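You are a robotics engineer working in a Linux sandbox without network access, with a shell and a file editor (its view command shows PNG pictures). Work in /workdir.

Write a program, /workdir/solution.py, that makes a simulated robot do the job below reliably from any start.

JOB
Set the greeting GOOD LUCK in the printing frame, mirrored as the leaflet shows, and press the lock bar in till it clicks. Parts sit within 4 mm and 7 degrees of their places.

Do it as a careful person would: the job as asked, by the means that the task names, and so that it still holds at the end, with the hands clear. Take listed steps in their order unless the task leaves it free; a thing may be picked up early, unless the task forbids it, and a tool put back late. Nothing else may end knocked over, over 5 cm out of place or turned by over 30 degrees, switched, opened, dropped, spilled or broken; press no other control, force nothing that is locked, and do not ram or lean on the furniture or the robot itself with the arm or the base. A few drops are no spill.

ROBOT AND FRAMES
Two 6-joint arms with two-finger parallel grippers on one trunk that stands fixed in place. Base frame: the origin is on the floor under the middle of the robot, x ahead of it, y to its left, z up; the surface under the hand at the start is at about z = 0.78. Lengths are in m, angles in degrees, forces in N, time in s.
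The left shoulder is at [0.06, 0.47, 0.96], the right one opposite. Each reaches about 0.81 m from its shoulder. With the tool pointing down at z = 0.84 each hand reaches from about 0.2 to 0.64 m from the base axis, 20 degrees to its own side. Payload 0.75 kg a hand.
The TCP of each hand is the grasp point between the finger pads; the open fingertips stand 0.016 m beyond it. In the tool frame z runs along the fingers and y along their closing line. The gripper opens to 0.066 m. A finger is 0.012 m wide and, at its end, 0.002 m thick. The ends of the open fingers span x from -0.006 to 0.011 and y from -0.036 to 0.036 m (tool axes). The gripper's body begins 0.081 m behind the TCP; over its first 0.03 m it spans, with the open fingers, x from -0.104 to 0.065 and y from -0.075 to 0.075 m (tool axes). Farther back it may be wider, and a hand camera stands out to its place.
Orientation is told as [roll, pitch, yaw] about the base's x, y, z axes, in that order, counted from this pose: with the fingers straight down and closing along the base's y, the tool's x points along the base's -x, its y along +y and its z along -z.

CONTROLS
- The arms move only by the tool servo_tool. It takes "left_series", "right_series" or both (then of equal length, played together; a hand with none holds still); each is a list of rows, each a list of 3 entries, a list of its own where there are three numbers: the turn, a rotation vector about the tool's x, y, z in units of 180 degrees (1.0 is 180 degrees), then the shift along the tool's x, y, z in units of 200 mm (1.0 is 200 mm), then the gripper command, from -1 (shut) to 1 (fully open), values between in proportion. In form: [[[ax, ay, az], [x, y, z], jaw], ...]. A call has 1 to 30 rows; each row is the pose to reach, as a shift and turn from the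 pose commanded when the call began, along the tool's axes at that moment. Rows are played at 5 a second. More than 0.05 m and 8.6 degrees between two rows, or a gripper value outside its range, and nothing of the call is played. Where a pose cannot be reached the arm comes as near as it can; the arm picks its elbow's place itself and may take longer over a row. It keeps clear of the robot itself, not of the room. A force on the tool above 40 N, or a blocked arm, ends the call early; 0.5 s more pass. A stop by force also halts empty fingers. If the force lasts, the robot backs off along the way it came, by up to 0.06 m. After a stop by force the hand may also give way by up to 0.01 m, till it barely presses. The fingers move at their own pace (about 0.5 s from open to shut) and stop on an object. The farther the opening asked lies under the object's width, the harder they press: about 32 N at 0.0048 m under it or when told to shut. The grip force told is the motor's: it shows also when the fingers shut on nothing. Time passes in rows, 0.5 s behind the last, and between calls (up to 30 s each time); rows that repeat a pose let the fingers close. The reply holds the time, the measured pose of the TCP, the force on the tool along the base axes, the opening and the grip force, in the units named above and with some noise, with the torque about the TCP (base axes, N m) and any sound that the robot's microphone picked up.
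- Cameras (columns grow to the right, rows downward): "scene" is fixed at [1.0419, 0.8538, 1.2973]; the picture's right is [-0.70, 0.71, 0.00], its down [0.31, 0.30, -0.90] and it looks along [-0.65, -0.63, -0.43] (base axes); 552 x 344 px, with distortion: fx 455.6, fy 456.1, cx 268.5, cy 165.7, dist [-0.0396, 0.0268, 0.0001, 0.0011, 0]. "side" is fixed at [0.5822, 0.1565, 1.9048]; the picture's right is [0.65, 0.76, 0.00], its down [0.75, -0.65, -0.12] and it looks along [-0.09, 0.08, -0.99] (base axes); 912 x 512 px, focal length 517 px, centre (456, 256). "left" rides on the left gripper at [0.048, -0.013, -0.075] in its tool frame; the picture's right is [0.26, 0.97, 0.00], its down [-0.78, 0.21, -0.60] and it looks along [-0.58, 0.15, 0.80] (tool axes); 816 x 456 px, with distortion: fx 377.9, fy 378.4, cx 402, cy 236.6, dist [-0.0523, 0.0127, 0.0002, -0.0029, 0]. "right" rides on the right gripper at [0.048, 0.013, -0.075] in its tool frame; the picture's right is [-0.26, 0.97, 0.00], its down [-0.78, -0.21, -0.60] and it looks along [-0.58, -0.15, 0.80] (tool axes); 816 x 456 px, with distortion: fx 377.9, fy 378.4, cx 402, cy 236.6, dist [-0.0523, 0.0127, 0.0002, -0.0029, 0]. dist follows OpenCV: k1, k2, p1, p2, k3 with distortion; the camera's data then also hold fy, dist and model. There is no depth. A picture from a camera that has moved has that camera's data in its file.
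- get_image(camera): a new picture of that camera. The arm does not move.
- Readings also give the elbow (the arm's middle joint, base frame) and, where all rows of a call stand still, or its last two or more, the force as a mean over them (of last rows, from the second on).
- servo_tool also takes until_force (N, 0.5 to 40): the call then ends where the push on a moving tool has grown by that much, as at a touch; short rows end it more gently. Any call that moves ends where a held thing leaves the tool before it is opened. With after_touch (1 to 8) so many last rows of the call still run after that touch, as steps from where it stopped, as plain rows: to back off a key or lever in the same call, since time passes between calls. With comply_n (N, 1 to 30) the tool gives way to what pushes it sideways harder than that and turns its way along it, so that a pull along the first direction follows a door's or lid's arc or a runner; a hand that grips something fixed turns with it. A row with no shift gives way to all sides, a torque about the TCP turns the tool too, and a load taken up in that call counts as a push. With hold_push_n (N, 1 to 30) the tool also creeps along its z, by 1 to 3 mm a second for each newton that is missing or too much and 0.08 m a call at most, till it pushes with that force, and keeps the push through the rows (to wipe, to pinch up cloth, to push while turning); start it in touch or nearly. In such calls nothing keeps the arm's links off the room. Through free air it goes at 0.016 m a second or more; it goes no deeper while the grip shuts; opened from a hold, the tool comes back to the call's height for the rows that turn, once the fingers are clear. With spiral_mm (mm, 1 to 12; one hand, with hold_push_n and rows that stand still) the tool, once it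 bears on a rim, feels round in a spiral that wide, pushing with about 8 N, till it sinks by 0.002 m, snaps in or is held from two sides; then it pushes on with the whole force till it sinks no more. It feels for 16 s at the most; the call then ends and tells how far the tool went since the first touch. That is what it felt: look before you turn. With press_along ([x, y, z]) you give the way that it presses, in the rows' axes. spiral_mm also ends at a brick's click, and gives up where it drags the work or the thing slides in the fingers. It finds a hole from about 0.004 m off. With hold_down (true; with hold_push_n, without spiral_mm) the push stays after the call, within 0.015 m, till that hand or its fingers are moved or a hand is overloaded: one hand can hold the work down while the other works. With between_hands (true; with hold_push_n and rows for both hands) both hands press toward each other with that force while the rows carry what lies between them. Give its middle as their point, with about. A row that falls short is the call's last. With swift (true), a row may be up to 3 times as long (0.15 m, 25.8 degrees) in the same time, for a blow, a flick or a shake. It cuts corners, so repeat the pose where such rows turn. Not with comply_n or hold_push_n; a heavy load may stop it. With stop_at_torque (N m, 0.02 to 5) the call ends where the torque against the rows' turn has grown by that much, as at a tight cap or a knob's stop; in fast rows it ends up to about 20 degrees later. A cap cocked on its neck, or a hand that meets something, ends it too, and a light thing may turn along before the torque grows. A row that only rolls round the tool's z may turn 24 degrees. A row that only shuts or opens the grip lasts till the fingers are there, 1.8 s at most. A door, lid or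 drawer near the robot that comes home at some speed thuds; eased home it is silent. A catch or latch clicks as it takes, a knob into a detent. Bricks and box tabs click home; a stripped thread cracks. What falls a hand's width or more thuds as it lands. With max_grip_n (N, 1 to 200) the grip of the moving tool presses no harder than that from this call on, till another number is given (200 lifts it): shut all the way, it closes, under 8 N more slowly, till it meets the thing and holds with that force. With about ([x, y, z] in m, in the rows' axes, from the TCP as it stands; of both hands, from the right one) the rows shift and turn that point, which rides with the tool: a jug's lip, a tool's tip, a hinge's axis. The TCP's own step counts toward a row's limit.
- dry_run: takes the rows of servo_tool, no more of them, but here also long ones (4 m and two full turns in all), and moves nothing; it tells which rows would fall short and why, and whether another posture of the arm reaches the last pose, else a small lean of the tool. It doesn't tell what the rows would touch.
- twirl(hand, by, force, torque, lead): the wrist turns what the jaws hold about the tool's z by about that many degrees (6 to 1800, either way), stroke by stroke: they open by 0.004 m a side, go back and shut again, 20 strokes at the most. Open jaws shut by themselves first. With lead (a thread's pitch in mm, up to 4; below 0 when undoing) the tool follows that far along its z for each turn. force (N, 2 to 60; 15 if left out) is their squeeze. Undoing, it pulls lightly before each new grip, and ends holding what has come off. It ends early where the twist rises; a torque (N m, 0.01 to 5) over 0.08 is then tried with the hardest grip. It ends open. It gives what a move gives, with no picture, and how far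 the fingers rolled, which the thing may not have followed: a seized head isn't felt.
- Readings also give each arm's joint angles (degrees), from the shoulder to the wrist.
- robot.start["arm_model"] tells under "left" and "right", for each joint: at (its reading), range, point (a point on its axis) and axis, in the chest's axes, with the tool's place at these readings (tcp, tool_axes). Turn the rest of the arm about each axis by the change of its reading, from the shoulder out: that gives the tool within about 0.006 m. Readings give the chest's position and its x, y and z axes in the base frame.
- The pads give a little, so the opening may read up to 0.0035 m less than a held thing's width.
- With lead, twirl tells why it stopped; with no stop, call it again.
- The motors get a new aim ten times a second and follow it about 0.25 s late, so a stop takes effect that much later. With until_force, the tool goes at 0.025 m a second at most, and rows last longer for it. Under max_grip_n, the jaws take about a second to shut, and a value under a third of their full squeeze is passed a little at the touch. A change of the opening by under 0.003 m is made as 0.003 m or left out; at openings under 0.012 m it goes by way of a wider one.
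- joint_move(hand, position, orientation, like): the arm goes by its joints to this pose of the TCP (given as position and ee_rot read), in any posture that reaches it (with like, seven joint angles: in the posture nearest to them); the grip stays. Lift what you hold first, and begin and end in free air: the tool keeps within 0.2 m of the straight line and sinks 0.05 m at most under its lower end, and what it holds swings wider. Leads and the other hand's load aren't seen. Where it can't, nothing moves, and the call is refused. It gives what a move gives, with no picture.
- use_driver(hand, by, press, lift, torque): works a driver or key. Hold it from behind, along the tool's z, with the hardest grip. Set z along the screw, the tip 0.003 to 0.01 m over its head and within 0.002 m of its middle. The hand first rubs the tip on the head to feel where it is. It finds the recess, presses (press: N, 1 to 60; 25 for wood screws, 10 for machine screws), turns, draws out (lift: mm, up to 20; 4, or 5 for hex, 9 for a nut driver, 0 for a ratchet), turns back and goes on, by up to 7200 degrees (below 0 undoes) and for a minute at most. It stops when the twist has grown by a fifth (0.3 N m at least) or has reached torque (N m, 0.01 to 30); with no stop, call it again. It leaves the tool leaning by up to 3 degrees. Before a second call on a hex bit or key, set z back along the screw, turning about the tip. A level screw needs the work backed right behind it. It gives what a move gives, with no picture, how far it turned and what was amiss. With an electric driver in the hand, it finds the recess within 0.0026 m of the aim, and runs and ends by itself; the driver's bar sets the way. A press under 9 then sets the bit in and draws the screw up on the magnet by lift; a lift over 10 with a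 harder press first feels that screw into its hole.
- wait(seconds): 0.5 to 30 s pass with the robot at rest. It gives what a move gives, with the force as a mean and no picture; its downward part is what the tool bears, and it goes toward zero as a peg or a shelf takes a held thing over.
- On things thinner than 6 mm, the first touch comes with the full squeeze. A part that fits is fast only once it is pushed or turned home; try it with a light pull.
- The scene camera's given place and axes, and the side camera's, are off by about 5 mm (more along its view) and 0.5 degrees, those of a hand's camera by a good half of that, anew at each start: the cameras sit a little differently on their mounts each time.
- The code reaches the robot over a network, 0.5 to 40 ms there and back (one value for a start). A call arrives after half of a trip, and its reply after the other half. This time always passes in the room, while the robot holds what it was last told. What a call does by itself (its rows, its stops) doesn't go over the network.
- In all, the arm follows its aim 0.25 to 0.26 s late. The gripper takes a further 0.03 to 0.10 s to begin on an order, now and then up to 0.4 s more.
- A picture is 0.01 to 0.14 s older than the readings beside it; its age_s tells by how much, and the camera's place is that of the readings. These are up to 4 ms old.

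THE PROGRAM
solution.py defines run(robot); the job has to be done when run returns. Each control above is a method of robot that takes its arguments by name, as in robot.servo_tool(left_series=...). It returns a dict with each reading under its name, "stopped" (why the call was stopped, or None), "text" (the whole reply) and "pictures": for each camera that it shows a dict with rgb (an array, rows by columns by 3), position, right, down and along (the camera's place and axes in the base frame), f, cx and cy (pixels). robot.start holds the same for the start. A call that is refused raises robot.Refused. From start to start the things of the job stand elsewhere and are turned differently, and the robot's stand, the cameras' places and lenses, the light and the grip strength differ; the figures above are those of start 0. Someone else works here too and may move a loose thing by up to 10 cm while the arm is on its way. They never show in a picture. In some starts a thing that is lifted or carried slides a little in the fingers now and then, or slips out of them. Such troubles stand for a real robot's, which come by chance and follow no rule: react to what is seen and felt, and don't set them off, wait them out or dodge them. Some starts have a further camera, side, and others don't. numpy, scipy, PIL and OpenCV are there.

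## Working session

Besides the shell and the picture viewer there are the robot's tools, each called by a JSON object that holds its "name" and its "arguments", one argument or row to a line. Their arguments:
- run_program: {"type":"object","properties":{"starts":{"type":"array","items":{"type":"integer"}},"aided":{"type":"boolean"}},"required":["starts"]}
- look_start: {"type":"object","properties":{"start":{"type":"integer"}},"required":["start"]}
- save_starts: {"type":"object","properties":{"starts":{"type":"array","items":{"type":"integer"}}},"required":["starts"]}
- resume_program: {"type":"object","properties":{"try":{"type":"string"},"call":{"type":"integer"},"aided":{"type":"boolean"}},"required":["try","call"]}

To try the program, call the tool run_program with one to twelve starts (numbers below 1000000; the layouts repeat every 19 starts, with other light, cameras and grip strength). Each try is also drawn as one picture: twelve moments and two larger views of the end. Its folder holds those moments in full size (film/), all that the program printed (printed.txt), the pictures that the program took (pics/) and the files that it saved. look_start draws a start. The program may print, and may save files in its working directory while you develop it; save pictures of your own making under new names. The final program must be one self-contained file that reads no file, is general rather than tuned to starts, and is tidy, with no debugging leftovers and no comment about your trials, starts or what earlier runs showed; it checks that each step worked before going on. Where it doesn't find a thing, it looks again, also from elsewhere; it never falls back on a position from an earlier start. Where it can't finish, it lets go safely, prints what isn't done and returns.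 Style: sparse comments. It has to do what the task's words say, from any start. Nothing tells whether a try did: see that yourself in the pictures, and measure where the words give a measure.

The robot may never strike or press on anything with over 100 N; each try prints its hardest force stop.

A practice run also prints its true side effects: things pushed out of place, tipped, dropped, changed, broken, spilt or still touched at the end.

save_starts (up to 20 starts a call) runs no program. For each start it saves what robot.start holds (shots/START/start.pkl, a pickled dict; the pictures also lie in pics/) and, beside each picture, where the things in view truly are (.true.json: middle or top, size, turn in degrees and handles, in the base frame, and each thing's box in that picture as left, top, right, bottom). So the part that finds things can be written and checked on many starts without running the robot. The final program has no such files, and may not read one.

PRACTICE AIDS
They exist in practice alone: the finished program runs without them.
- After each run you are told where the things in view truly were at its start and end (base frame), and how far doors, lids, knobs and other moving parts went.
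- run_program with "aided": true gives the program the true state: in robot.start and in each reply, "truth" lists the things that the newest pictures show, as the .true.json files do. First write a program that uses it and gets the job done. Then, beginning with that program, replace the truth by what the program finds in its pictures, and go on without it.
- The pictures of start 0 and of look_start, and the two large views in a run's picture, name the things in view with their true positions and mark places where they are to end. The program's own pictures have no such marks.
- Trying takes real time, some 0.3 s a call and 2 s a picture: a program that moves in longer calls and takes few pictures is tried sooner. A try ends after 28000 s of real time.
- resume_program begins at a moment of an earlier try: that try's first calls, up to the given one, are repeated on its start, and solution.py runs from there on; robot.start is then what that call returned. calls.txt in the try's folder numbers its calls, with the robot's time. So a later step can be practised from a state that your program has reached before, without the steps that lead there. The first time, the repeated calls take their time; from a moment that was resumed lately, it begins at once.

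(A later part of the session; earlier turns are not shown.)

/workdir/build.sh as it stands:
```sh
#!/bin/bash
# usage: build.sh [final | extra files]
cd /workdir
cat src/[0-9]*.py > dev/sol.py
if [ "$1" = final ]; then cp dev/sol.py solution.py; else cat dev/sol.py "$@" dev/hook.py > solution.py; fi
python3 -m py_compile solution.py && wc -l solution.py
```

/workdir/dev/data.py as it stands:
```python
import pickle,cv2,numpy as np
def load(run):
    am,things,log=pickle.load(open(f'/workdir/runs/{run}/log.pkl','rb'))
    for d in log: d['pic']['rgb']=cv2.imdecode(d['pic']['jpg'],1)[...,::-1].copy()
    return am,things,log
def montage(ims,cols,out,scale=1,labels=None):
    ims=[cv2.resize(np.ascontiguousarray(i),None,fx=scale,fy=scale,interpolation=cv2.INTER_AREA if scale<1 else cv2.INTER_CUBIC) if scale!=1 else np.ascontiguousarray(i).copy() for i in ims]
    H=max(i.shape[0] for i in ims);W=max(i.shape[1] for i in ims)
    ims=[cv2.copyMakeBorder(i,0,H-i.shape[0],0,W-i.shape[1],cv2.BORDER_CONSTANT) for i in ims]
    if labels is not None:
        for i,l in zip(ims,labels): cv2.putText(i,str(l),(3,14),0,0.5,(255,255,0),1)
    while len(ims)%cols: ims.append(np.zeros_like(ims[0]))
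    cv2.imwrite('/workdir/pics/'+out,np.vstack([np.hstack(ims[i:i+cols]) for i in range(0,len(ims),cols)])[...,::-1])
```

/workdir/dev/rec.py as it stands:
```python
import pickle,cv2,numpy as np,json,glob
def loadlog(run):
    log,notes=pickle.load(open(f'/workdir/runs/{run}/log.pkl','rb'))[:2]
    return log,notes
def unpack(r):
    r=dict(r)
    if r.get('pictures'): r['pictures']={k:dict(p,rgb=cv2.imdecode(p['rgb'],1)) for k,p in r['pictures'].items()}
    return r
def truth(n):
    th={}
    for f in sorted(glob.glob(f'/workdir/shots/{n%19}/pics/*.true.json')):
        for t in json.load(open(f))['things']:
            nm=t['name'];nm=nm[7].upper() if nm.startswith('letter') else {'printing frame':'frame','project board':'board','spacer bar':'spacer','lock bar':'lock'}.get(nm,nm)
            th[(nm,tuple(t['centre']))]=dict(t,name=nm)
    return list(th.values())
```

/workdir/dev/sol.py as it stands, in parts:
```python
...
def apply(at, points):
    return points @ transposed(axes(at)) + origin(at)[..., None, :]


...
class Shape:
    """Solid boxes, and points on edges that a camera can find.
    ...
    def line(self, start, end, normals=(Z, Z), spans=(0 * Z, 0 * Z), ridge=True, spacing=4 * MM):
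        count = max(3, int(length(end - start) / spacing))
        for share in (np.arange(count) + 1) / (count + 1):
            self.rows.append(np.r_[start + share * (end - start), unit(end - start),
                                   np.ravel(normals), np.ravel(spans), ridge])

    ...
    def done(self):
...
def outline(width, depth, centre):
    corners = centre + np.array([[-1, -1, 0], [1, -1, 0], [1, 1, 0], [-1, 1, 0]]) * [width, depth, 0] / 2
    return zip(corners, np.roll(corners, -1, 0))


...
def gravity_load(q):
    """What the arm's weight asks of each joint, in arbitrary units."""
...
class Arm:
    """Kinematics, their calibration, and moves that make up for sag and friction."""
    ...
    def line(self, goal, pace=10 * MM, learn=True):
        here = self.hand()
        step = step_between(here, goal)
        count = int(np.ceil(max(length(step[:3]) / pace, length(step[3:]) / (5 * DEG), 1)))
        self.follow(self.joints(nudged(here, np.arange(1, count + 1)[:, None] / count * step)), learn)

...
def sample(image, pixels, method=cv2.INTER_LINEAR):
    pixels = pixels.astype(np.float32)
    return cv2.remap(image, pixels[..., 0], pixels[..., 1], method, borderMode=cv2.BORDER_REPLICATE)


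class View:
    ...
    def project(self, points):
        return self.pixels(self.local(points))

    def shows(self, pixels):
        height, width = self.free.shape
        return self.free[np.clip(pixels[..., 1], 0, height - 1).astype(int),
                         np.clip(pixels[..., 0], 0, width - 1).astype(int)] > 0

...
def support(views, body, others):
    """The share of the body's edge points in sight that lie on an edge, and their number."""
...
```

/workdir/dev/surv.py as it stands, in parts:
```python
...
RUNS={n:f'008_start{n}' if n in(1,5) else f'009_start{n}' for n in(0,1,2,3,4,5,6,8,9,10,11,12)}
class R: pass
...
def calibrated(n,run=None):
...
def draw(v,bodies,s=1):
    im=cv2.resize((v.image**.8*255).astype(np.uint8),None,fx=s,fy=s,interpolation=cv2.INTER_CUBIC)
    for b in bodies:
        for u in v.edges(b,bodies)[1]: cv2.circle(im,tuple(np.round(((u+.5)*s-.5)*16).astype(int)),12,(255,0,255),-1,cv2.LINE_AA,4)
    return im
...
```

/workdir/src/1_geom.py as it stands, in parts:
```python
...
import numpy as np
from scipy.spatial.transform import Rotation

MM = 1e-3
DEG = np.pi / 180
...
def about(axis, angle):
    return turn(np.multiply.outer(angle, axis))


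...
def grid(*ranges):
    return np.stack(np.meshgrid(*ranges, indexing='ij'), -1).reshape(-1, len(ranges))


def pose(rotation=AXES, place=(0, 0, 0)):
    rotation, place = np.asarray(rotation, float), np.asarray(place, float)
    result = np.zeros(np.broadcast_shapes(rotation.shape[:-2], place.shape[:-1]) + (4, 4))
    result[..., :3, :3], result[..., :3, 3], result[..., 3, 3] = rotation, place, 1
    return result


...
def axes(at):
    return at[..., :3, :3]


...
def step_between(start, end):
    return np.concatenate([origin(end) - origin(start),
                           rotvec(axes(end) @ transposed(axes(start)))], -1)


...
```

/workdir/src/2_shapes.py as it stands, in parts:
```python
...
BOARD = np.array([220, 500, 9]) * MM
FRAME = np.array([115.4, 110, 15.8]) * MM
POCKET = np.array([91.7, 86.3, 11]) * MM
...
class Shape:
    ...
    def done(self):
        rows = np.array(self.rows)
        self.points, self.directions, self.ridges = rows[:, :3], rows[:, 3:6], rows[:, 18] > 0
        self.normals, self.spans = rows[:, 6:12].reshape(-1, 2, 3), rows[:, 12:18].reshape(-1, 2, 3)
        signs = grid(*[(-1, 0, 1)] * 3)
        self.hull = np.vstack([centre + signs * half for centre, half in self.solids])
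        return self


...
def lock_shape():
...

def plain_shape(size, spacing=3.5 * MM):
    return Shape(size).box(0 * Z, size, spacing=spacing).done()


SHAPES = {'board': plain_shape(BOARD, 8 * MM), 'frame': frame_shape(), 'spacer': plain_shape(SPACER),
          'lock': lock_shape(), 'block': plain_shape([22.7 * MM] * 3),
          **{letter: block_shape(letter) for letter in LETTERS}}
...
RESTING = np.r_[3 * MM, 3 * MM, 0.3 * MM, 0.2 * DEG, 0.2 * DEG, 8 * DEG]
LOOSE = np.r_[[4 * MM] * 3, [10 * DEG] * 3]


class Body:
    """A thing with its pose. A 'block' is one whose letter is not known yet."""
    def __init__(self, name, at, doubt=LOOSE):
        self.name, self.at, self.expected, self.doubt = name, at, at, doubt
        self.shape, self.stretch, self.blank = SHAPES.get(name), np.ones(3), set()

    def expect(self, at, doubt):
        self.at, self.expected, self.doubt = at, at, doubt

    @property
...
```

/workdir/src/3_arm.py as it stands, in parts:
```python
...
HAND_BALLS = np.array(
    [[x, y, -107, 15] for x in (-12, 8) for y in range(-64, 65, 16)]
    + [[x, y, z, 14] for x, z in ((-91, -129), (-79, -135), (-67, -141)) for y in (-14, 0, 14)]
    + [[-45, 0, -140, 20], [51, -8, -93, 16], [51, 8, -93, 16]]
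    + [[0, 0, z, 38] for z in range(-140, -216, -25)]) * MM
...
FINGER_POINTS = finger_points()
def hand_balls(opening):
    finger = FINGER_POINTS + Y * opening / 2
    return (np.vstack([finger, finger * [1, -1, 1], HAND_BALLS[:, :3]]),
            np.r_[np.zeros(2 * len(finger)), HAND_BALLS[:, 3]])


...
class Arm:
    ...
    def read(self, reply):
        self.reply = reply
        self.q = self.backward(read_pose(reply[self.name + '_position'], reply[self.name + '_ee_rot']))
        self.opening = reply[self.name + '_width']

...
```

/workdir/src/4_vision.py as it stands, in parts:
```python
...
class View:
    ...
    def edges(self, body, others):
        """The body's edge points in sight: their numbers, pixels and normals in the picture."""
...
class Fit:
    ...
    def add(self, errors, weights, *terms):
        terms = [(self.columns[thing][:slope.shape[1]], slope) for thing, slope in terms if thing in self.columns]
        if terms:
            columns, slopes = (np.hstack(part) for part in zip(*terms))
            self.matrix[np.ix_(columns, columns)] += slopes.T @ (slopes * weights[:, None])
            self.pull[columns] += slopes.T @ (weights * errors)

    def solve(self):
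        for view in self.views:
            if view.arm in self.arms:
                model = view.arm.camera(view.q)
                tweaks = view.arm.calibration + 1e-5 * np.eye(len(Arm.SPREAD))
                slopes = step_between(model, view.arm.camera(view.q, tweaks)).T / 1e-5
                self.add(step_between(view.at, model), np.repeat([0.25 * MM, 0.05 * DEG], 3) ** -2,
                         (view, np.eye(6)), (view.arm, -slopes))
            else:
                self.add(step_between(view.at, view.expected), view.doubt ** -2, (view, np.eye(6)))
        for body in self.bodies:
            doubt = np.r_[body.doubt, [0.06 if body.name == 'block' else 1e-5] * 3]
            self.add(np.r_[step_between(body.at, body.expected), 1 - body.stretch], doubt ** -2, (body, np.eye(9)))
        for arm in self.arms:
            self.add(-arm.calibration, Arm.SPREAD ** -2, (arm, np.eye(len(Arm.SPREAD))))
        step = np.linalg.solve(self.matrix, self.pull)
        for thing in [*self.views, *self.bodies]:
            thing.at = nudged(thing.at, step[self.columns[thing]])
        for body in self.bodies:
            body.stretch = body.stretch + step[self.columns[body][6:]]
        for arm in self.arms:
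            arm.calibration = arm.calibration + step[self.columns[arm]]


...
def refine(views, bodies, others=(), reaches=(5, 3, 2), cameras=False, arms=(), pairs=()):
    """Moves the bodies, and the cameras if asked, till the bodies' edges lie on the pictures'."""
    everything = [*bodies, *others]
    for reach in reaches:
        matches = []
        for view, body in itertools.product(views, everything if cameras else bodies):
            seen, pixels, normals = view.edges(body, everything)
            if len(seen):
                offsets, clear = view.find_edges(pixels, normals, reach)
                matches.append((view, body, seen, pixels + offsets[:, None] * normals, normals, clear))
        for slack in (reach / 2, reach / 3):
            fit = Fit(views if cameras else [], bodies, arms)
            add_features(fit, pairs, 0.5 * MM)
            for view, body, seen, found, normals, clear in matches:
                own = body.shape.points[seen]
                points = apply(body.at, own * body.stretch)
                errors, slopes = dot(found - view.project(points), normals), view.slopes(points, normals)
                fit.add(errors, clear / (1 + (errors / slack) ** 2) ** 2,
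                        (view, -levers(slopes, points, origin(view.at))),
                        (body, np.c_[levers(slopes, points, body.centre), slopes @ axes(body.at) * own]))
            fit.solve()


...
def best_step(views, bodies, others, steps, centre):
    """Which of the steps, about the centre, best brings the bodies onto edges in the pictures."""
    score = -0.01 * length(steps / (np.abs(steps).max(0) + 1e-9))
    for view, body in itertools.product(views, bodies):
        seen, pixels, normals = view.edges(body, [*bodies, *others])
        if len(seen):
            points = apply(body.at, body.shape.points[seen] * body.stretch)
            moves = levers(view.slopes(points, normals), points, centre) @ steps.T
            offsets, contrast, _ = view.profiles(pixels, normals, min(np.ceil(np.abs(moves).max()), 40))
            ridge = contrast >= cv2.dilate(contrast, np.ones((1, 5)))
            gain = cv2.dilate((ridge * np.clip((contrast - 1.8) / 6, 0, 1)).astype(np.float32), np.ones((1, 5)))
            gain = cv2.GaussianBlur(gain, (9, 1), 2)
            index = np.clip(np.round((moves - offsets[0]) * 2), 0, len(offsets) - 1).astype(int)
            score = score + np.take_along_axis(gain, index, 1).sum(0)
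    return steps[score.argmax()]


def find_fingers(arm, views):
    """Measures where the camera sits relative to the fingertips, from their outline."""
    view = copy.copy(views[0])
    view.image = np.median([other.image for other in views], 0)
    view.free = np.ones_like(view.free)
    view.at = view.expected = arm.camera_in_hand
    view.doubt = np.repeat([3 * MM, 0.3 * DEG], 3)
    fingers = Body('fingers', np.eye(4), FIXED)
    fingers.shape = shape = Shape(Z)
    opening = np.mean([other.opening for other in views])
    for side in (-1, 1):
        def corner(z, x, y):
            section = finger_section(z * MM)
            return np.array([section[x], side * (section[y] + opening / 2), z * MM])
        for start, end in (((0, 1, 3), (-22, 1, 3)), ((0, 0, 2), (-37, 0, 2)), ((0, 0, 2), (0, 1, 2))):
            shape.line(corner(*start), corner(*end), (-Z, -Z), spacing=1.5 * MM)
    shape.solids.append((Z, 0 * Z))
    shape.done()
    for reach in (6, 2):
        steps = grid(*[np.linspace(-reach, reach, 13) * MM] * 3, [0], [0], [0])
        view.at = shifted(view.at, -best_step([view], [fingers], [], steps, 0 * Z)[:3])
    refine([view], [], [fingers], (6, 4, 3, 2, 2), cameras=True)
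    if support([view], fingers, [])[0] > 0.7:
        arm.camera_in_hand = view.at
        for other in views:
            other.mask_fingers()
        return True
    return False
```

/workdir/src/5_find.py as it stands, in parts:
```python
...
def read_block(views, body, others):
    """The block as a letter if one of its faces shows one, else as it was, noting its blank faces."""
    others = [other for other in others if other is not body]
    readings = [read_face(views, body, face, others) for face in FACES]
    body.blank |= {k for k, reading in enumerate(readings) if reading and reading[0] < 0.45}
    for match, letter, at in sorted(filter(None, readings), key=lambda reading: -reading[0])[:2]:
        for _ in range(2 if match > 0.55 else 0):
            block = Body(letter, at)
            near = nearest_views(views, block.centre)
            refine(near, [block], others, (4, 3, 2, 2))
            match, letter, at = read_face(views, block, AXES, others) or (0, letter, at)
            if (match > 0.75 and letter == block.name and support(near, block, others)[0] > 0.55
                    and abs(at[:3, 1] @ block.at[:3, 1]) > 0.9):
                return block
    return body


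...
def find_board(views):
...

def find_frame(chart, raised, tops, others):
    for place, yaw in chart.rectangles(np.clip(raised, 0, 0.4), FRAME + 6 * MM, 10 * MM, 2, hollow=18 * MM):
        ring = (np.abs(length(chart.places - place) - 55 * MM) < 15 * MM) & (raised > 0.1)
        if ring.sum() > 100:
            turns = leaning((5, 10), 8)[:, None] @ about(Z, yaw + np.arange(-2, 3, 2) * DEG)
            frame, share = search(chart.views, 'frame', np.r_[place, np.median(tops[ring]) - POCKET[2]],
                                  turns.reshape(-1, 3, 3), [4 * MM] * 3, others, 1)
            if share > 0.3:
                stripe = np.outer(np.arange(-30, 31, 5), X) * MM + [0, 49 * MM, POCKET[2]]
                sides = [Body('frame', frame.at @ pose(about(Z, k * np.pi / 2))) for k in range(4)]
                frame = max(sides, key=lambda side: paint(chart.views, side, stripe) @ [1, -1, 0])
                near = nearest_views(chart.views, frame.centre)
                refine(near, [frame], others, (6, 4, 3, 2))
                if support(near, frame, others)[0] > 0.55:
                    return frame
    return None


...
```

```bash
cd /workdir; python3 - <<'EOF'
import re
def sub(f,a,b,n=1):
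    s=open(f).read(); assert a in s,(f,a); open(f,'w').write(s.replace(a,b) if n==0 else s.replace(a,b,n))
# shapes
sub('src/2_shapes.py',"""        signs = grid(*[(-1, 0, 1)] * 3)
        self.hull = np.vstack([centre + signs * half for centre, half in self.solids])
""","""        self.hull = np.vstack([centre + half * grid(*[np.linspace(-1, 1, 2 + int(h / (8 * MM))) for h in half])
                               for centre, half in self.solids])
""")
sub('src/2_shapes.py',"""          'lock': lock_shape(), 'block'""","""          'leaflet': plain_shape(LEAFLET, 10 * MM), 'lock': lock_shape(), 'block'""")
sub('src/2_shapes.py',"""FRAME = np.array""","""LEAFLET, LEAFLET_LEAN = np.array([2, 420, 290]) * MM, 24 * DEG
FRAME = np.array""")
sub('src/2_shapes.py',"""LOOSE = np.r_[[4 * MM] * 3, [10 * DEG] * 3]
""","""LOOSE = np.r_[[4 * MM] * 3, [10 * DEG] * 3]
HELD = np.r_[4 * MM, 0.5 * MM, 4 * MM, 2 * DEG, 10 * DEG, 1 * DEG]
""")
sub('src/2_shapes.py',"""        self.name, self.at, self.expected, self.doubt = name, at, at, doubt
        self.shape, self.stretch, self.blank = SHAPES.get(name), np.ones(3), set()

    def expect(self, at, doubt):
        self.at, self.expected, self.doubt = at, at, doubt
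""","""        self.name, self.shape, self.stretch = name, SHAPES.get(name), np.ones(3)
        self.expect(at, doubt)

    def expect(self, at, doubt, along=AXES):
        self.at, self.expected, self.doubt, self.doubt_axes = at, at, doubt, along

    def relabel(self, turned):
        \"\"\"The same box in the same place, with other axes.\"\"\"
        self.stretch = self.stretch @ np.abs(turned)
        self.expect(self.at @ pose(turned), self.doubt)
""")
# vision
sub('src/4_vision.py',"""            self.add(np.r_[step_between(body.at, body.expected), 1 - body.stretch], doubt ** -2, (body, np.eye(9)))
""","""            slopes = block_diag(body.doubt_axes.T, body.doubt_axes.T, AXES)
            self.add(slopes @ np.r_[step_between(body.at, body.expected), 1 - body.stretch], doubt ** -2,
                     (body, slopes))
""")
sub('src/1_geom.py',"from scipy.spatial","from scipy.linalg import block_diag\nfrom scipy.spatial")
sub('src/4_vision.py',"itertools.product(views, everything if cameras else bodies)","itertools.product(views, bodies)")
sub('src/4_vision.py',"refine([view], [], [fingers], (6, 4, 3, 2, 2), cameras=True)","refine([view], [fingers], [], (6, 4, 3, 2, 2), cameras=True)")
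sub('src/5_find.py',"""    body.blank |= {k for k, reading in enumerate(readings) if reading and reading[0] < 0.45}
""","")
sub('src/5_find.py',"else as it was, noting its blank faces.","else as it was.")
# arm
sub('src/3_arm.py',"""    finger = FINGER_POINTS + Y * opening / 2
    return (np.vstack([finger, finger * [1, -1, 1], HAND_BALLS[:, :3]]),
            np.r_[np.zeros(2 * len(finger)), HAND_BALLS[:, 3]])
""","""    points = np.vstack([FINGER_POINTS, FINGER_POINTS * [1, -1, 1], HAND_BALLS[:, :3]])
    radii = np.r_[np.zeros(2 * len(FINGER_POINTS)), HAND_BALLS[:, 3]]
    sides = np.repeat([0.5, -0.5, 0], [len(FINGER_POINTS)] * 2 + [len(HAND_BALLS)])
    return points + np.multiply.outer(opening, np.outer(sides, Y)), radii
""")
EOF
cd dev; cat > lf1.py <<'EOF'
from surv import *
ims=[]
for n in (0,1,5,9):
    log,_=loadlog(RUNS[n]);t=[t for _,_,r in log for t in r.get('truth',[]) if t['name']=='leaflet'][0]
    arms,V=calibrated(n)
    Rz=S.about(S.Z,np.radians(t['yaw']+90));lean=S.about(S.Y,S.LEAFLET_LEAN)
    b=S.Body('leaflet',S.pose(Rz@lean,np.array(t['centre'])+Rz@[-.0965+.059+.002,0,0]))
    W=sorted(V,key=lambda v:-len(v.edges(b,[])[0]))[:3]
    ims+=[draw(v,[b]) for v in W]
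montage(ims,3,'m.png',.7)
EOF
cd ..; ./build.sh; cd dev; OMP_NUM_THREADS=1 python3 lf1.py
```

```text
1162 solution.py
```

View /workdir/pics/m.png

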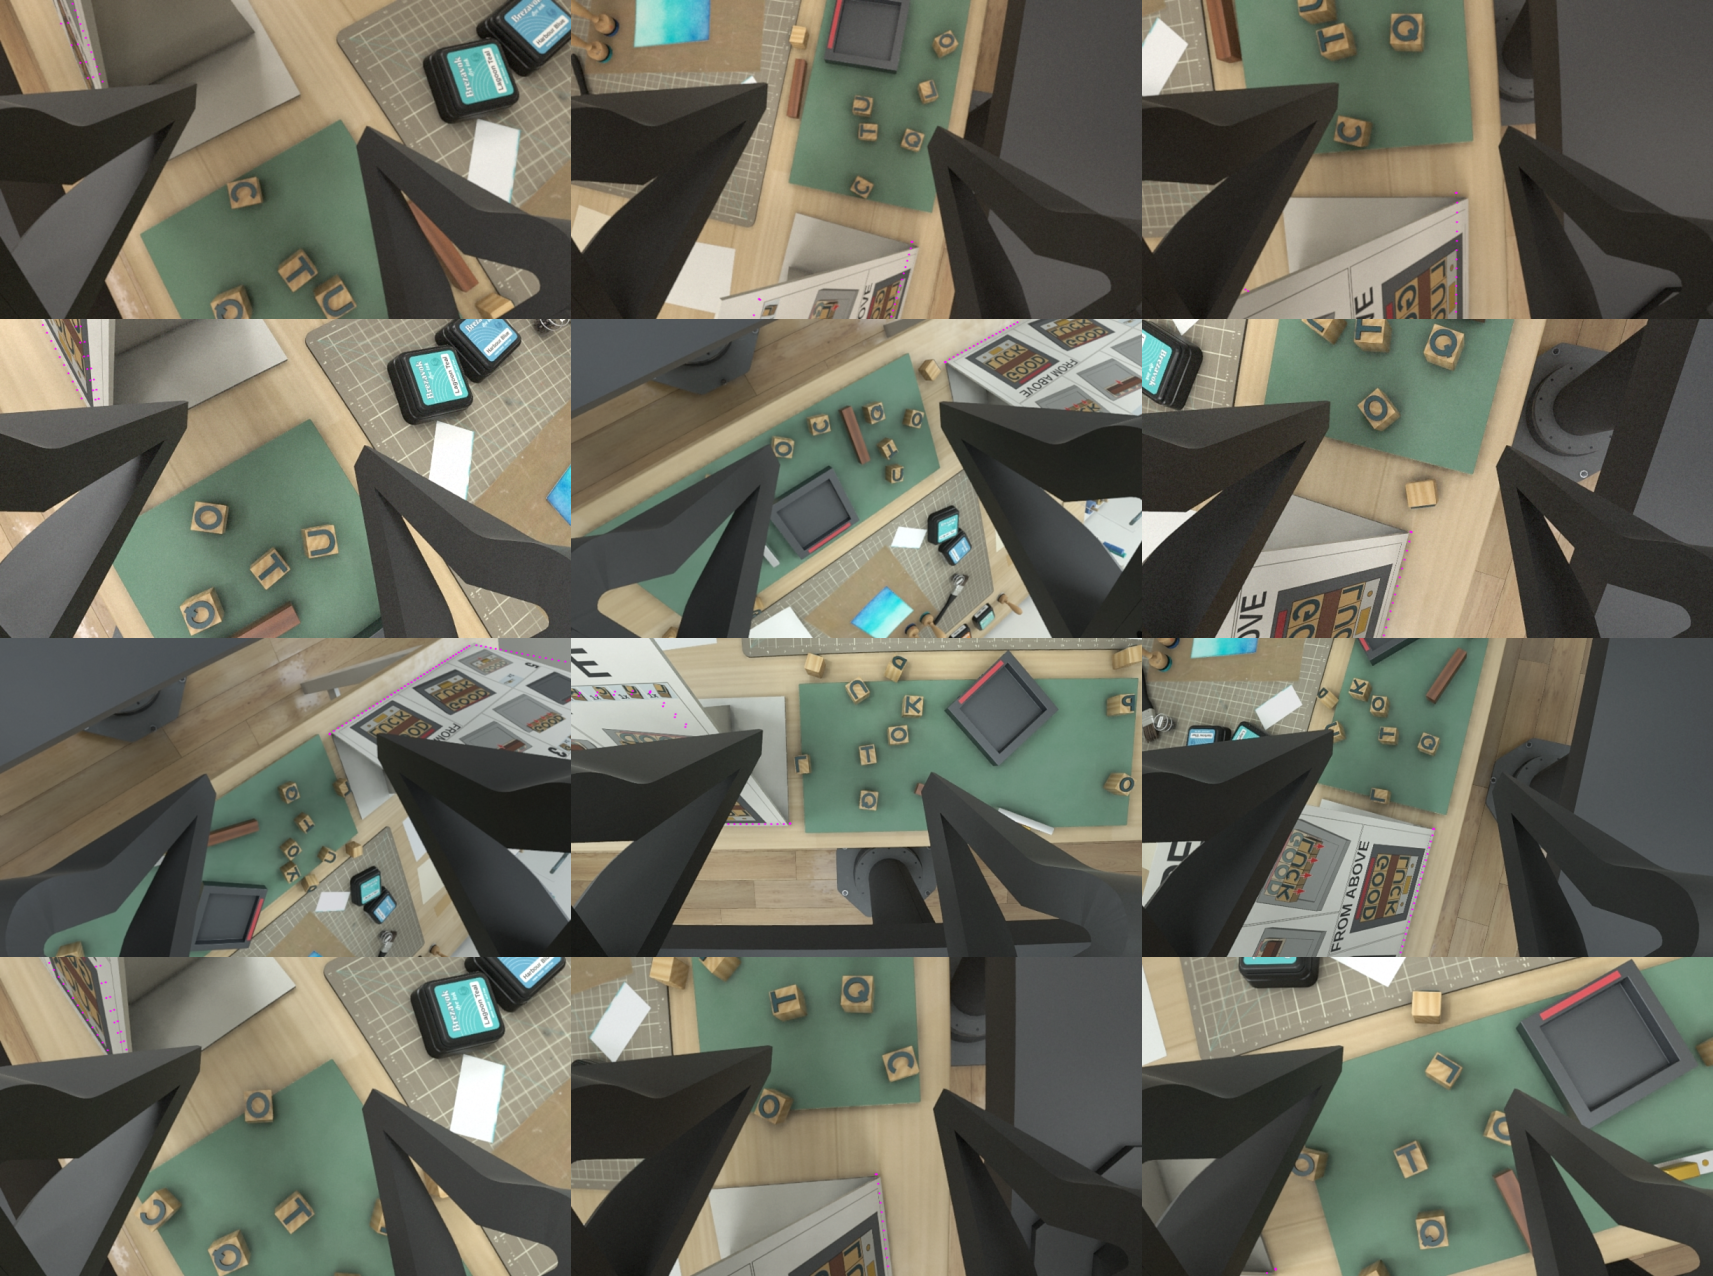

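```bash
cd /workdir/dev; cat > lf1.py <<'EOF'
from surv import *
ims=[]
def sheet(L):
    s=S.Shape([L,.42,.002])
    for a,b in S.outline(L,.42,0*S.Z): s.line(a,b,spacing=.008)
    s.solids.append((0*S.Z,np.array([L/2,.21,.0005])));return s.done()
data=[]
for n in (0,1,5,8,6,12):
    log,_=loadlog(RUNS[n]);t=[t for _,_,r in log for t in r.get('truth',[]) if t['name']=='leaflet'][0]
    arms,V=calibrated(n)
    Rz=S.about(S.Z,np.radians(t['yaw']+90));foot=np.array(t['centre'])*[1,1,0]+Rz@[-.0965,0,.781]
    best=(0,)
    for lean in np.arange(20,36,2):
        L=.264/np.cos(np.radians(lean));R=Rz@S.about(S.Y,np.radians(lean-90))
        b=S.Body('leaflet',S.pose(R,foot+R[:,0]*L/2),np.r_[[.005]*3,[.03]*3]);b.shape=sheet(L)
        W=sorted(V,key=lambda v:-len(v.edges(b,[])[0]))[:6]
        S.refine(W,[b],[],(8,5,3,2));s=S.support(W,b,[])
        if s[0]>best[0]: best=(s[0],lean,b,W,L)
    s,lean,b,W,L=best
    print(n,s,lean,'fit lean',np.degrees(np.arccos(b.at[2,0])),'foot',(Rz.T@(b.centre-b.at[:3,0]*L/2-foot))*1000,'L',L)
    ims+=[draw(v,[b]) for v in W[:2]]
    del V
montage(ims,3,'m.png',.7)
EOF
OMP_NUM_THREADS=1 python3 lf1.py
```

```text
0 0.37848533848921456 26 fit lean 26.798671695244426 foot [5.13 5.46 0.9 ] L 0.2937269122854499
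1 0.9404267637242734 30 fit lean 30.304816841162157 foot [3.7  0.66 2.15] L 0.30484094213212237
5 0.9522302817171953 28 fit lean 30.325062450826717 foot [-1.06  0.91  4.54] L 0.2989984933819063
8 0.8913283612737324 30 fit lean 29.13177638402276 foot [-1.39 -1.88  1.94] L 0.30484094213212237
6 0.8905155084271362 30 fit lean 30.526321730577816 foot [ 0.26 -2.18  2.51] L 0.30484094213212237
12 0.9478260869565217 28 fit lean 29.449373662374096 foot [ 0.89  2.02 12.28] L 0.2989984933819063
```

View /workdir/pics/m.png

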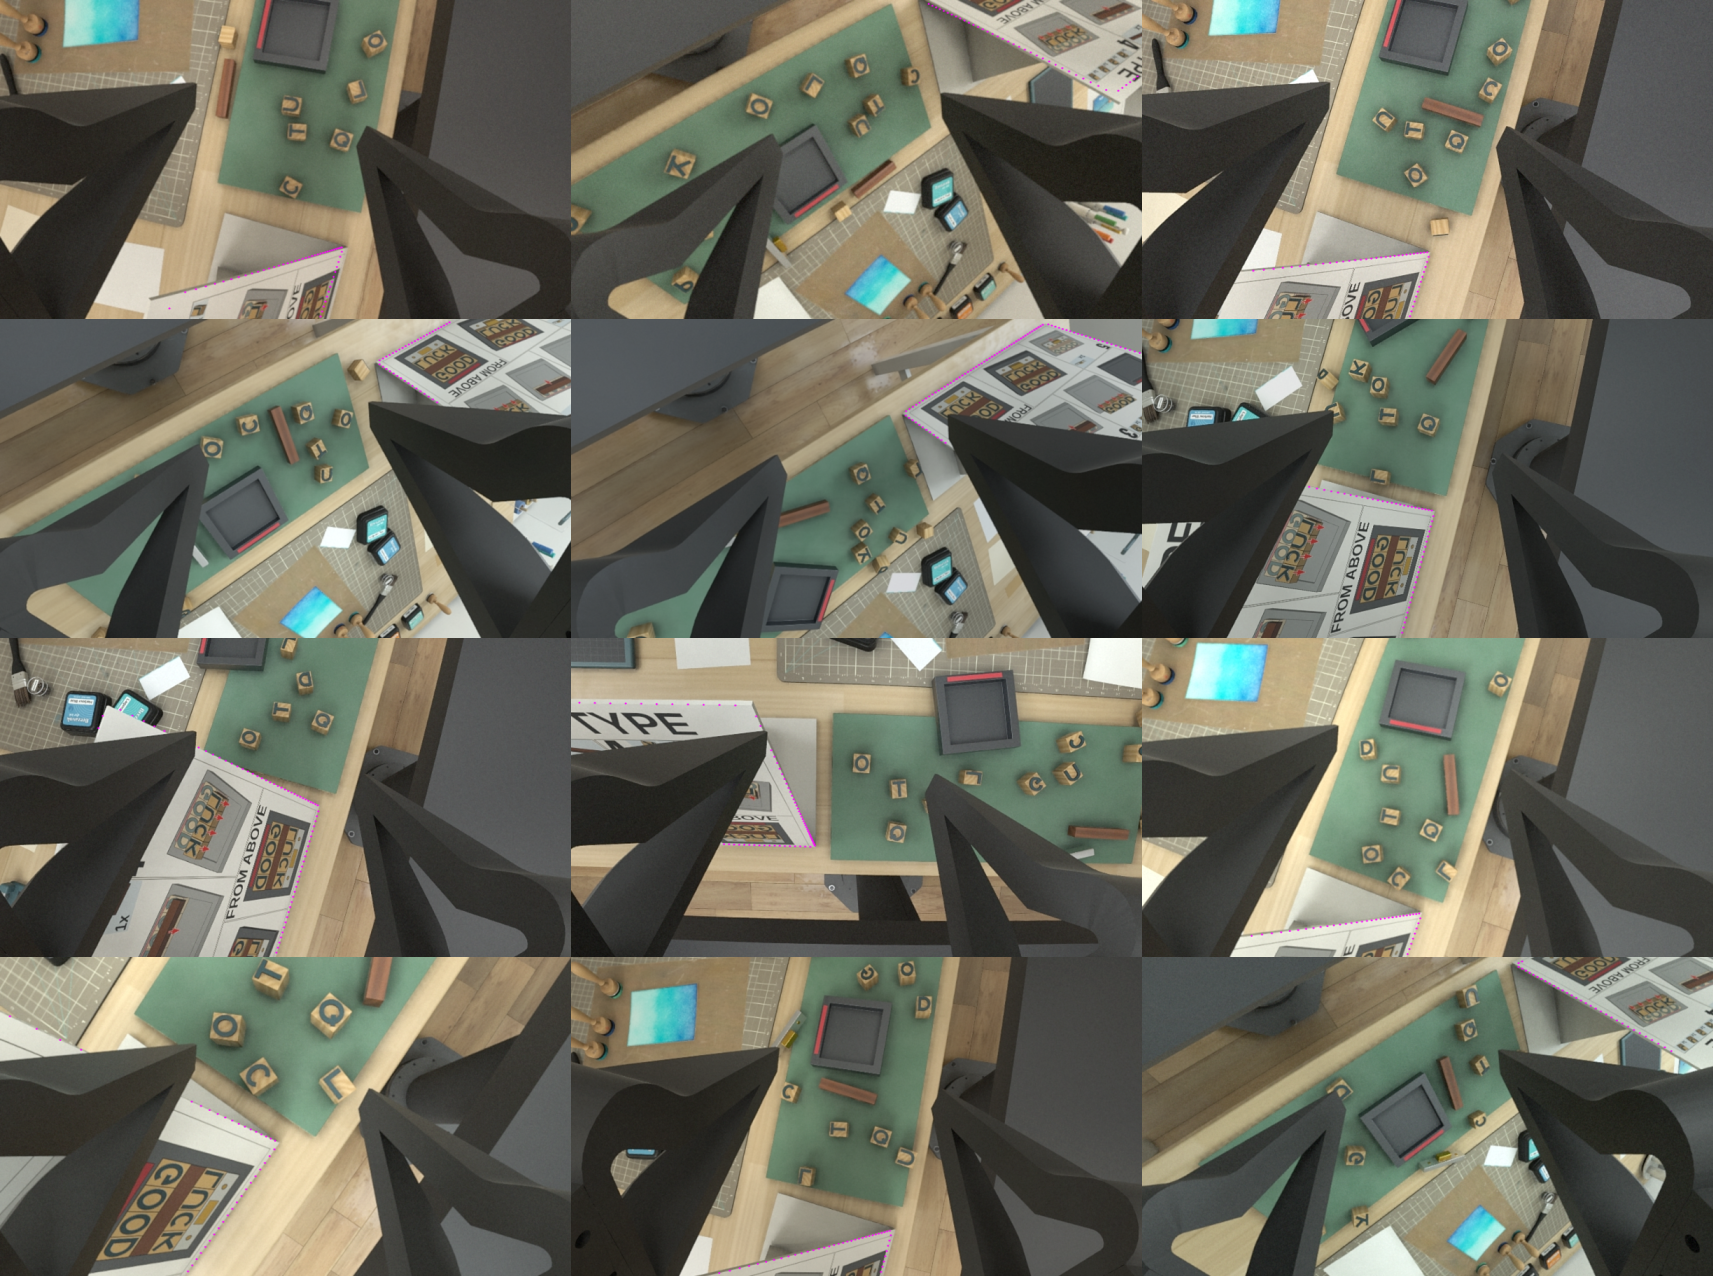

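```bash
cd /workdir; cat > dev/ed.py <<'EOF'
def sub(f,a,b,n=1):
    f='/workdir/src/'+f if '/' not in f else f
    s=open(f).read(); assert a in s,(f,a); open(f,'w').write(s.replace(a,b) if n==0 else s.replace(a,b,n))
def cut(f,a,b,new):
    f='/workdir/src/'+f if '/' not in f else f
    s=open(f).read(); i=s.index(a); j=s.index(b,i+1) if b else len(s); open(f,'w').write(s[:i]+new+s[j:])
EOF
cd dev; python3 - <<'EOF'
from ed import *
sub('2_shapes.py',"LEAFLET, LEAFLET_LEAN = np.array([2, 420, 290]) * MM, 24 * DEG","LEAFLET, LEAFLET_SLOPE = np.array([304, 420, 1]) * MM, 60 * DEG")
sub('2_shapes.py',"'leaflet': plain_shape(LEAFLET, 10 * MM)","'leaflet': leaflet_shape()")
sub('2_shapes.py',"def plain_shape(",'''def leaflet_shape():
    """The sheet, from its lower right corner; x runs up its slope."""
    shape = Shape(LEAFLET)
    shape.solids.append((LEAFLET / 2, LEAFLET / 2))
    for start, end in outline(*LEAFLET[:2], LEAFLET / 2):
        shape.line(start, end, spacing=8 * MM)
    return shape.done()


def plain_shape(''')
sub('5_find.py',"def find_frame(",'''def find_leaflet(views, board):
    """The white sheet that stands beyond the board's left end."""
    steps = grid(np.arange(-150, -40, 3) * MM, np.arange(255, 360, 3) * MM, np.arange(-9, 10, 1.5) * DEG)
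    poses = pose(about(Z, steps[:, 2]) @ about(Y, -LEAFLET_SLOPE),
                 board.centre + np.c_[steps[:, :2], np.full(len(steps), 2 * MM - BOARD[2] / 2)])
    along = np.linspace(5, 150, 14)[:, None] * MM
    points, inward = np.vstack([1.6 * along * X, along * Y]), np.repeat([Y, X], len(along), 0) * 3 * MM
    score = np.zeros(len(poses))
    for view in views:
        inside, outside = (view.project(apply(poses, points + side * inward)) for side in (1, -1))
        blue = np.log(cv2.blur(view.image[..., 2], (3, 3)) + 0.03)
        score += (np.clip(sample(blue, inside) - sample(blue, outside), -0.2, 0.2)
                  * view.shows(inside) * view.shows(outside)).sum(1)
    leaflet = Body('leaflet', poses[score.argmax()], np.r_[4 * MM, 4 * MM, MM, 0.1 * DEG, 0.3 * DEG, 2 * DEG])
    refine(views, [leaflet], reaches=(6, 4, 3, 2))
    share, count = support(views, leaflet, [])
    return leaflet if share > 0.6 and count > 30 else None


def find_frame(''')
EOF
cd ..; ./build.sh; cd dev; cat > lf2.py <<'EOF'
from surv import *
for n in RUNS:
    log,_=loadlog(RUNS[n]);t=[t for _,_,r in log for t in r.get('truth',[]) if t['name']=='leaflet'][0];del log
    arms,V=calibrated(n);board=S.find_board(V[:8])
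    Rz=S.about(S.Z,np.radians(t['yaw']+90));foot=np.array(t['centre'])*[1,1,0]+Rz@[-.0965,-.21,.781]
    t0=time.time();b=S.find_leaflet(V[:9],board)
    print(n,'%.1fs'%(time.time()-t0),(foot-board.centre)*1000,b and ((b.centre-foot)*1000,np.degrees(np.arctan2(-b.at[0,1],b.at[1,1]))-90-t['yaw'],S.support(V[:9],b,[])))
EOF
OMP_NUM_THREADS=1 python3 lf2.py
```

```text
1190 solution.py
0 2.2s [-99.02 297.36  -5.79] (array([-9.11,  4.33,  4.24]), np.float64(0.866152185447234), (np.float64(1.0), 149))
1 2.2s [-68.36 320.37  -2.92] (array([3.07, 1.27, 1.39]), np.float64(-0.4084099567508872), (np.float64(0.8980913364281089), 118))
2 2.0s [-64.34 298.73  -0.7 ] (array([ 5.59, -0.66, -0.52]), np.float64(0.2701081159264618), (np.float64(0.9719753047694331), 115))
3 2.2s [-104.93  303.22   -2.48] (array([ 1.85, -1.7 ,  1.19]), np.float64(-0.08327046105502234), (np.float64(0.8589877978724948), 118))
4 2.1s [-58.14 293.14  -2.71] (array([-7.34,  1.03,  1.47]), np.float64(-0.8151079612344887), (np.float64(1.0), 66))
5 1.9s [-97.95 273.86  -1.64] (array([-0.73,  1.71,  1.87]), np.float64(-0.4797885672556248), (np.float64(0.8396132114310982), 259))
6 2.2s [-79.35 276.05   0.94] (array([-2.03, -1.59, -2.99]), np.float64(-0.9363100370491537), (np.float64(0.8347826086956521), 115))
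8 2.0s [-86.8  276.58  -4.75] (array([-2.28, -2.26,  4.44]), np.float64(-0.20395698622898806), (np.float64(0.9922480620155039), 258))
9 2.2s [-79.59 315.63  -3.14] (array([-1.84,  2.45,  1.38]), np.float64(0.083515299375577), (np.float64(1.0), 56))
10 2.1s [-89.81 291.05  -3.1 ] (array([-5.18,  0.01,  1.79]), np.float64(-0.08052109986653022), (np.float64(1.0), 93))
11 2.2s [-59.15 320.82  -4.9 ] (array([-1.58,  0.4 ,  3.5 ]), np.float64(0.5575823594087552), (np.float64(0.9577464788732394), 71))
12 2.2s [-108.66  278.45   -2.61] (array([-4.56,  2.21,  1.52]), np.float64(-0.11924655981658816), (np.float64(0.9663901545553126), 117))
```

```bash
cd /workdir/dev; export OMP_NUM_THREADS=1; cat > fr3.py <<'EOF'
from rec import *
import sol as S, glob, os
np.set_printoptions(precision=2,suppress=True,linewidth=200)
N=[]
for run in sorted(glob.glob('../runs/00[89]_*')):
    log,notes=loadlog(os.path.basename(run));N+=notes
print({k:v for k,v in log[5][2].items() if k!='text' and 'left' in k},log[5][2]['text'][:900])
for j in range(6):
    R=[]
    for n in N:
        p=np.degrees(n['path'][:,j])
        if len(p)<6: continue
        L=S.gravity_load(n['q'])[j];w=n['way'][j]
        R.append((w*(np.degrees(n['q']-n['cmd'])[j]-np.degrees(S.Arm.SAG[j])*L),w*(p[-1]-p[-3]),w*(p[-1]-p[-6]),abs(L)))
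    R=np.array(R);o=np.argsort(R[:,1])
    print(j,' | '.join('v%.2f: %.2f±%.2f'%(c[:,1].mean(),c[:,0].mean(),c[:,0].std()) for c in np.array_split(R[o],6)))
EOF
python3 fr3.py; cat fr1.py | head -30
```

```text
{'left_position': [0.3337, 0.2011, 1.0977], 'left_ee_rot': [-19.7, 37.3, 82.0], 'left_force': [-2.9, 2.5, -2.7], 'left_torque': [0.08, 0.06, -0.06], 'left_width': 0.0659, 'left_finger_force': 0.0, 'left_joint angles': [33.3, -17.4, 0.0, 110.5, 27.4, 53.9, 112.2], 'left_elbow': [0.0328, 0.4881, 1.264], "left joints allow a turn about the tool's z of": [280.0, -60.0]} time_s: 13.0
left_position: [0.3337, 0.2011, 1.0977]
left_ee_rot: [-19.7, 37.3, 82.0]
left_force: [-2.9, 2.5, -2.7]
left_torque: [0.08, 0.06, -0.06]
left_width: 0.0659
left_finger_force: 0.0
left_joint angles: [33.3, -17.4, 0.0, 110.5, 27.4, 53.9, 112.2]
left_elbow: [0.0328, 0.4881, 1.264]
right_position: [0.2037, -0.3989, 1.0914]
right_ee_rot: [0.0, 0.3, 0.1]
right_force: [2.6, 2.0, 2.0]
right_torque: [-0.01, -0.04, -0.01]
right_width: 0.0659
right_finger_force: 0.1
right_joint angles: [26.2, -37.1, 0.0, 116.4, 0.1, 101.0, 26.0]
right_elbow: [-0.06, -0.5292, 1.2349]
left joints allow a turn about the tool's z of: [280.0, -60.0]
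chest position: [-0.0001, -0.0001, 0.9599]
chest axes: [[1.0, 0.0, 0.0], [0.0, 1.0, 0.0], [0.0, 0.0, 1.0]]
0 v0.14: -0.14±0.07 | v0.47: -0.13±0.09 | v0.89: -0.16±0.11 | v1.27: -0.16±0.10 | v1.65: -0.18±0.15 | v2.85: -0.13±0.21
1 v0.08: -0.63±0.15 | v0.57: -0.56±0.23 | v0.99: -0.46±0.22 | v1.62: -0.48±0.21 | v2.64: -0.68±0.22 | v3.48: -0.71±0.21
2 v0.10: -0.39±0.20 | v0.28: -0.37±0.21 | v0.70: -0.36±0.25 | v1.38: -0.43±0.26 | v3.80: -0.46±0.23 | v5.28: -0.35±0.34
3 v0.06: -0.07±0.13 | v0.28: -0.10±0.18 | v0.55: -0.08±0.18 | v0.76: -0.17±0.16 | v0.89: -0.16±0.19 | v1.30: -0.15±0.19
4 v0.22: -0.08±0.18 | v0.75: -0.16±0.19 | v1.39: -0.19±0.20 | v1.88: -0.18±0.16 | v2.18: -0.19±0.22 | v3.12: -0.24±0.25
5 v1.02: -0.15±0.22 | v2.02: -0.16±0.23 | v2.30: -0.14±0.21 | v3.01: -0.21±0.23 | v3.54: -0.24±0.27 | v4.42: -0.21±0.33
import pickle,numpy as np
from arm0 import *
np.set_printoptions(precision=3,suppress=True,linewidth=200)
def grav(q):
    F=rz(q[0])@ry(q[1]+q[2]);R=F@rz(q[3])@ry(q[4])@rz(q[5]);H=rz(q[0])
    up=(H@ry(q[1]+A1))[:,2];fo=F[:,2];tz=R[:,2];tx=R[:,0]
    ax=[np.array([0,0,1.]),H[:,1],H[:,1],F[:,2],(F@rz(q[3]))[:,1],tz]
    g=np.array([0,0,-1.])
    return np.array([[np.cross(v,g)@a for v in(up,fo,tz,tx)] for a in ax])
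for run in('2','3','24'):
    log=pickle.load(open(f'../runs/007_start{run}/log.pkl','rb'))[-1]
    for hand in('left','right'):
        L=[d for d in log if d['hand']==hand and d['tag'] not in('jm','grip','hand','finger') and 'qt' in d and np.allclose(d['qe'],d['qc'])]
        if run=='2' and hand=='left': print({d['tag'] for d in log},len(L))
        if len(L)<10: continue
        for j in range(6):
            A=[];y=[]
            for d in L:
                m=d['q'][j]-d['q0'][j]
                if abs(m)<np.radians(.4): continue
                G=grav(d['q'])[j];s=np.sign(m)
                w={1:[1,.5,.12,0],2:[0,1,.25,0]}.get(j,[0,0,1,0])
                g=G@w
                A.append([1,g,s,s*abs(g)] if j in(1,2) else [1,g,s] if j in(3,4) else [1,s]);y.append(np.degrees(d['qc'][j]-d['q'][j]))
            if len(y)<5: continue
            A=np.array(A);y=np.array(y);x=np.linalg.solve(A.T@A+1e-3*np.eye(A.shape[1]),A.T@y)
            print(run,hand,j+1,len(y),x,'rms %.3f'%np.std(y-A@x),'g',A[:,1].min().round(2),A[:,1].max().round(2))
```

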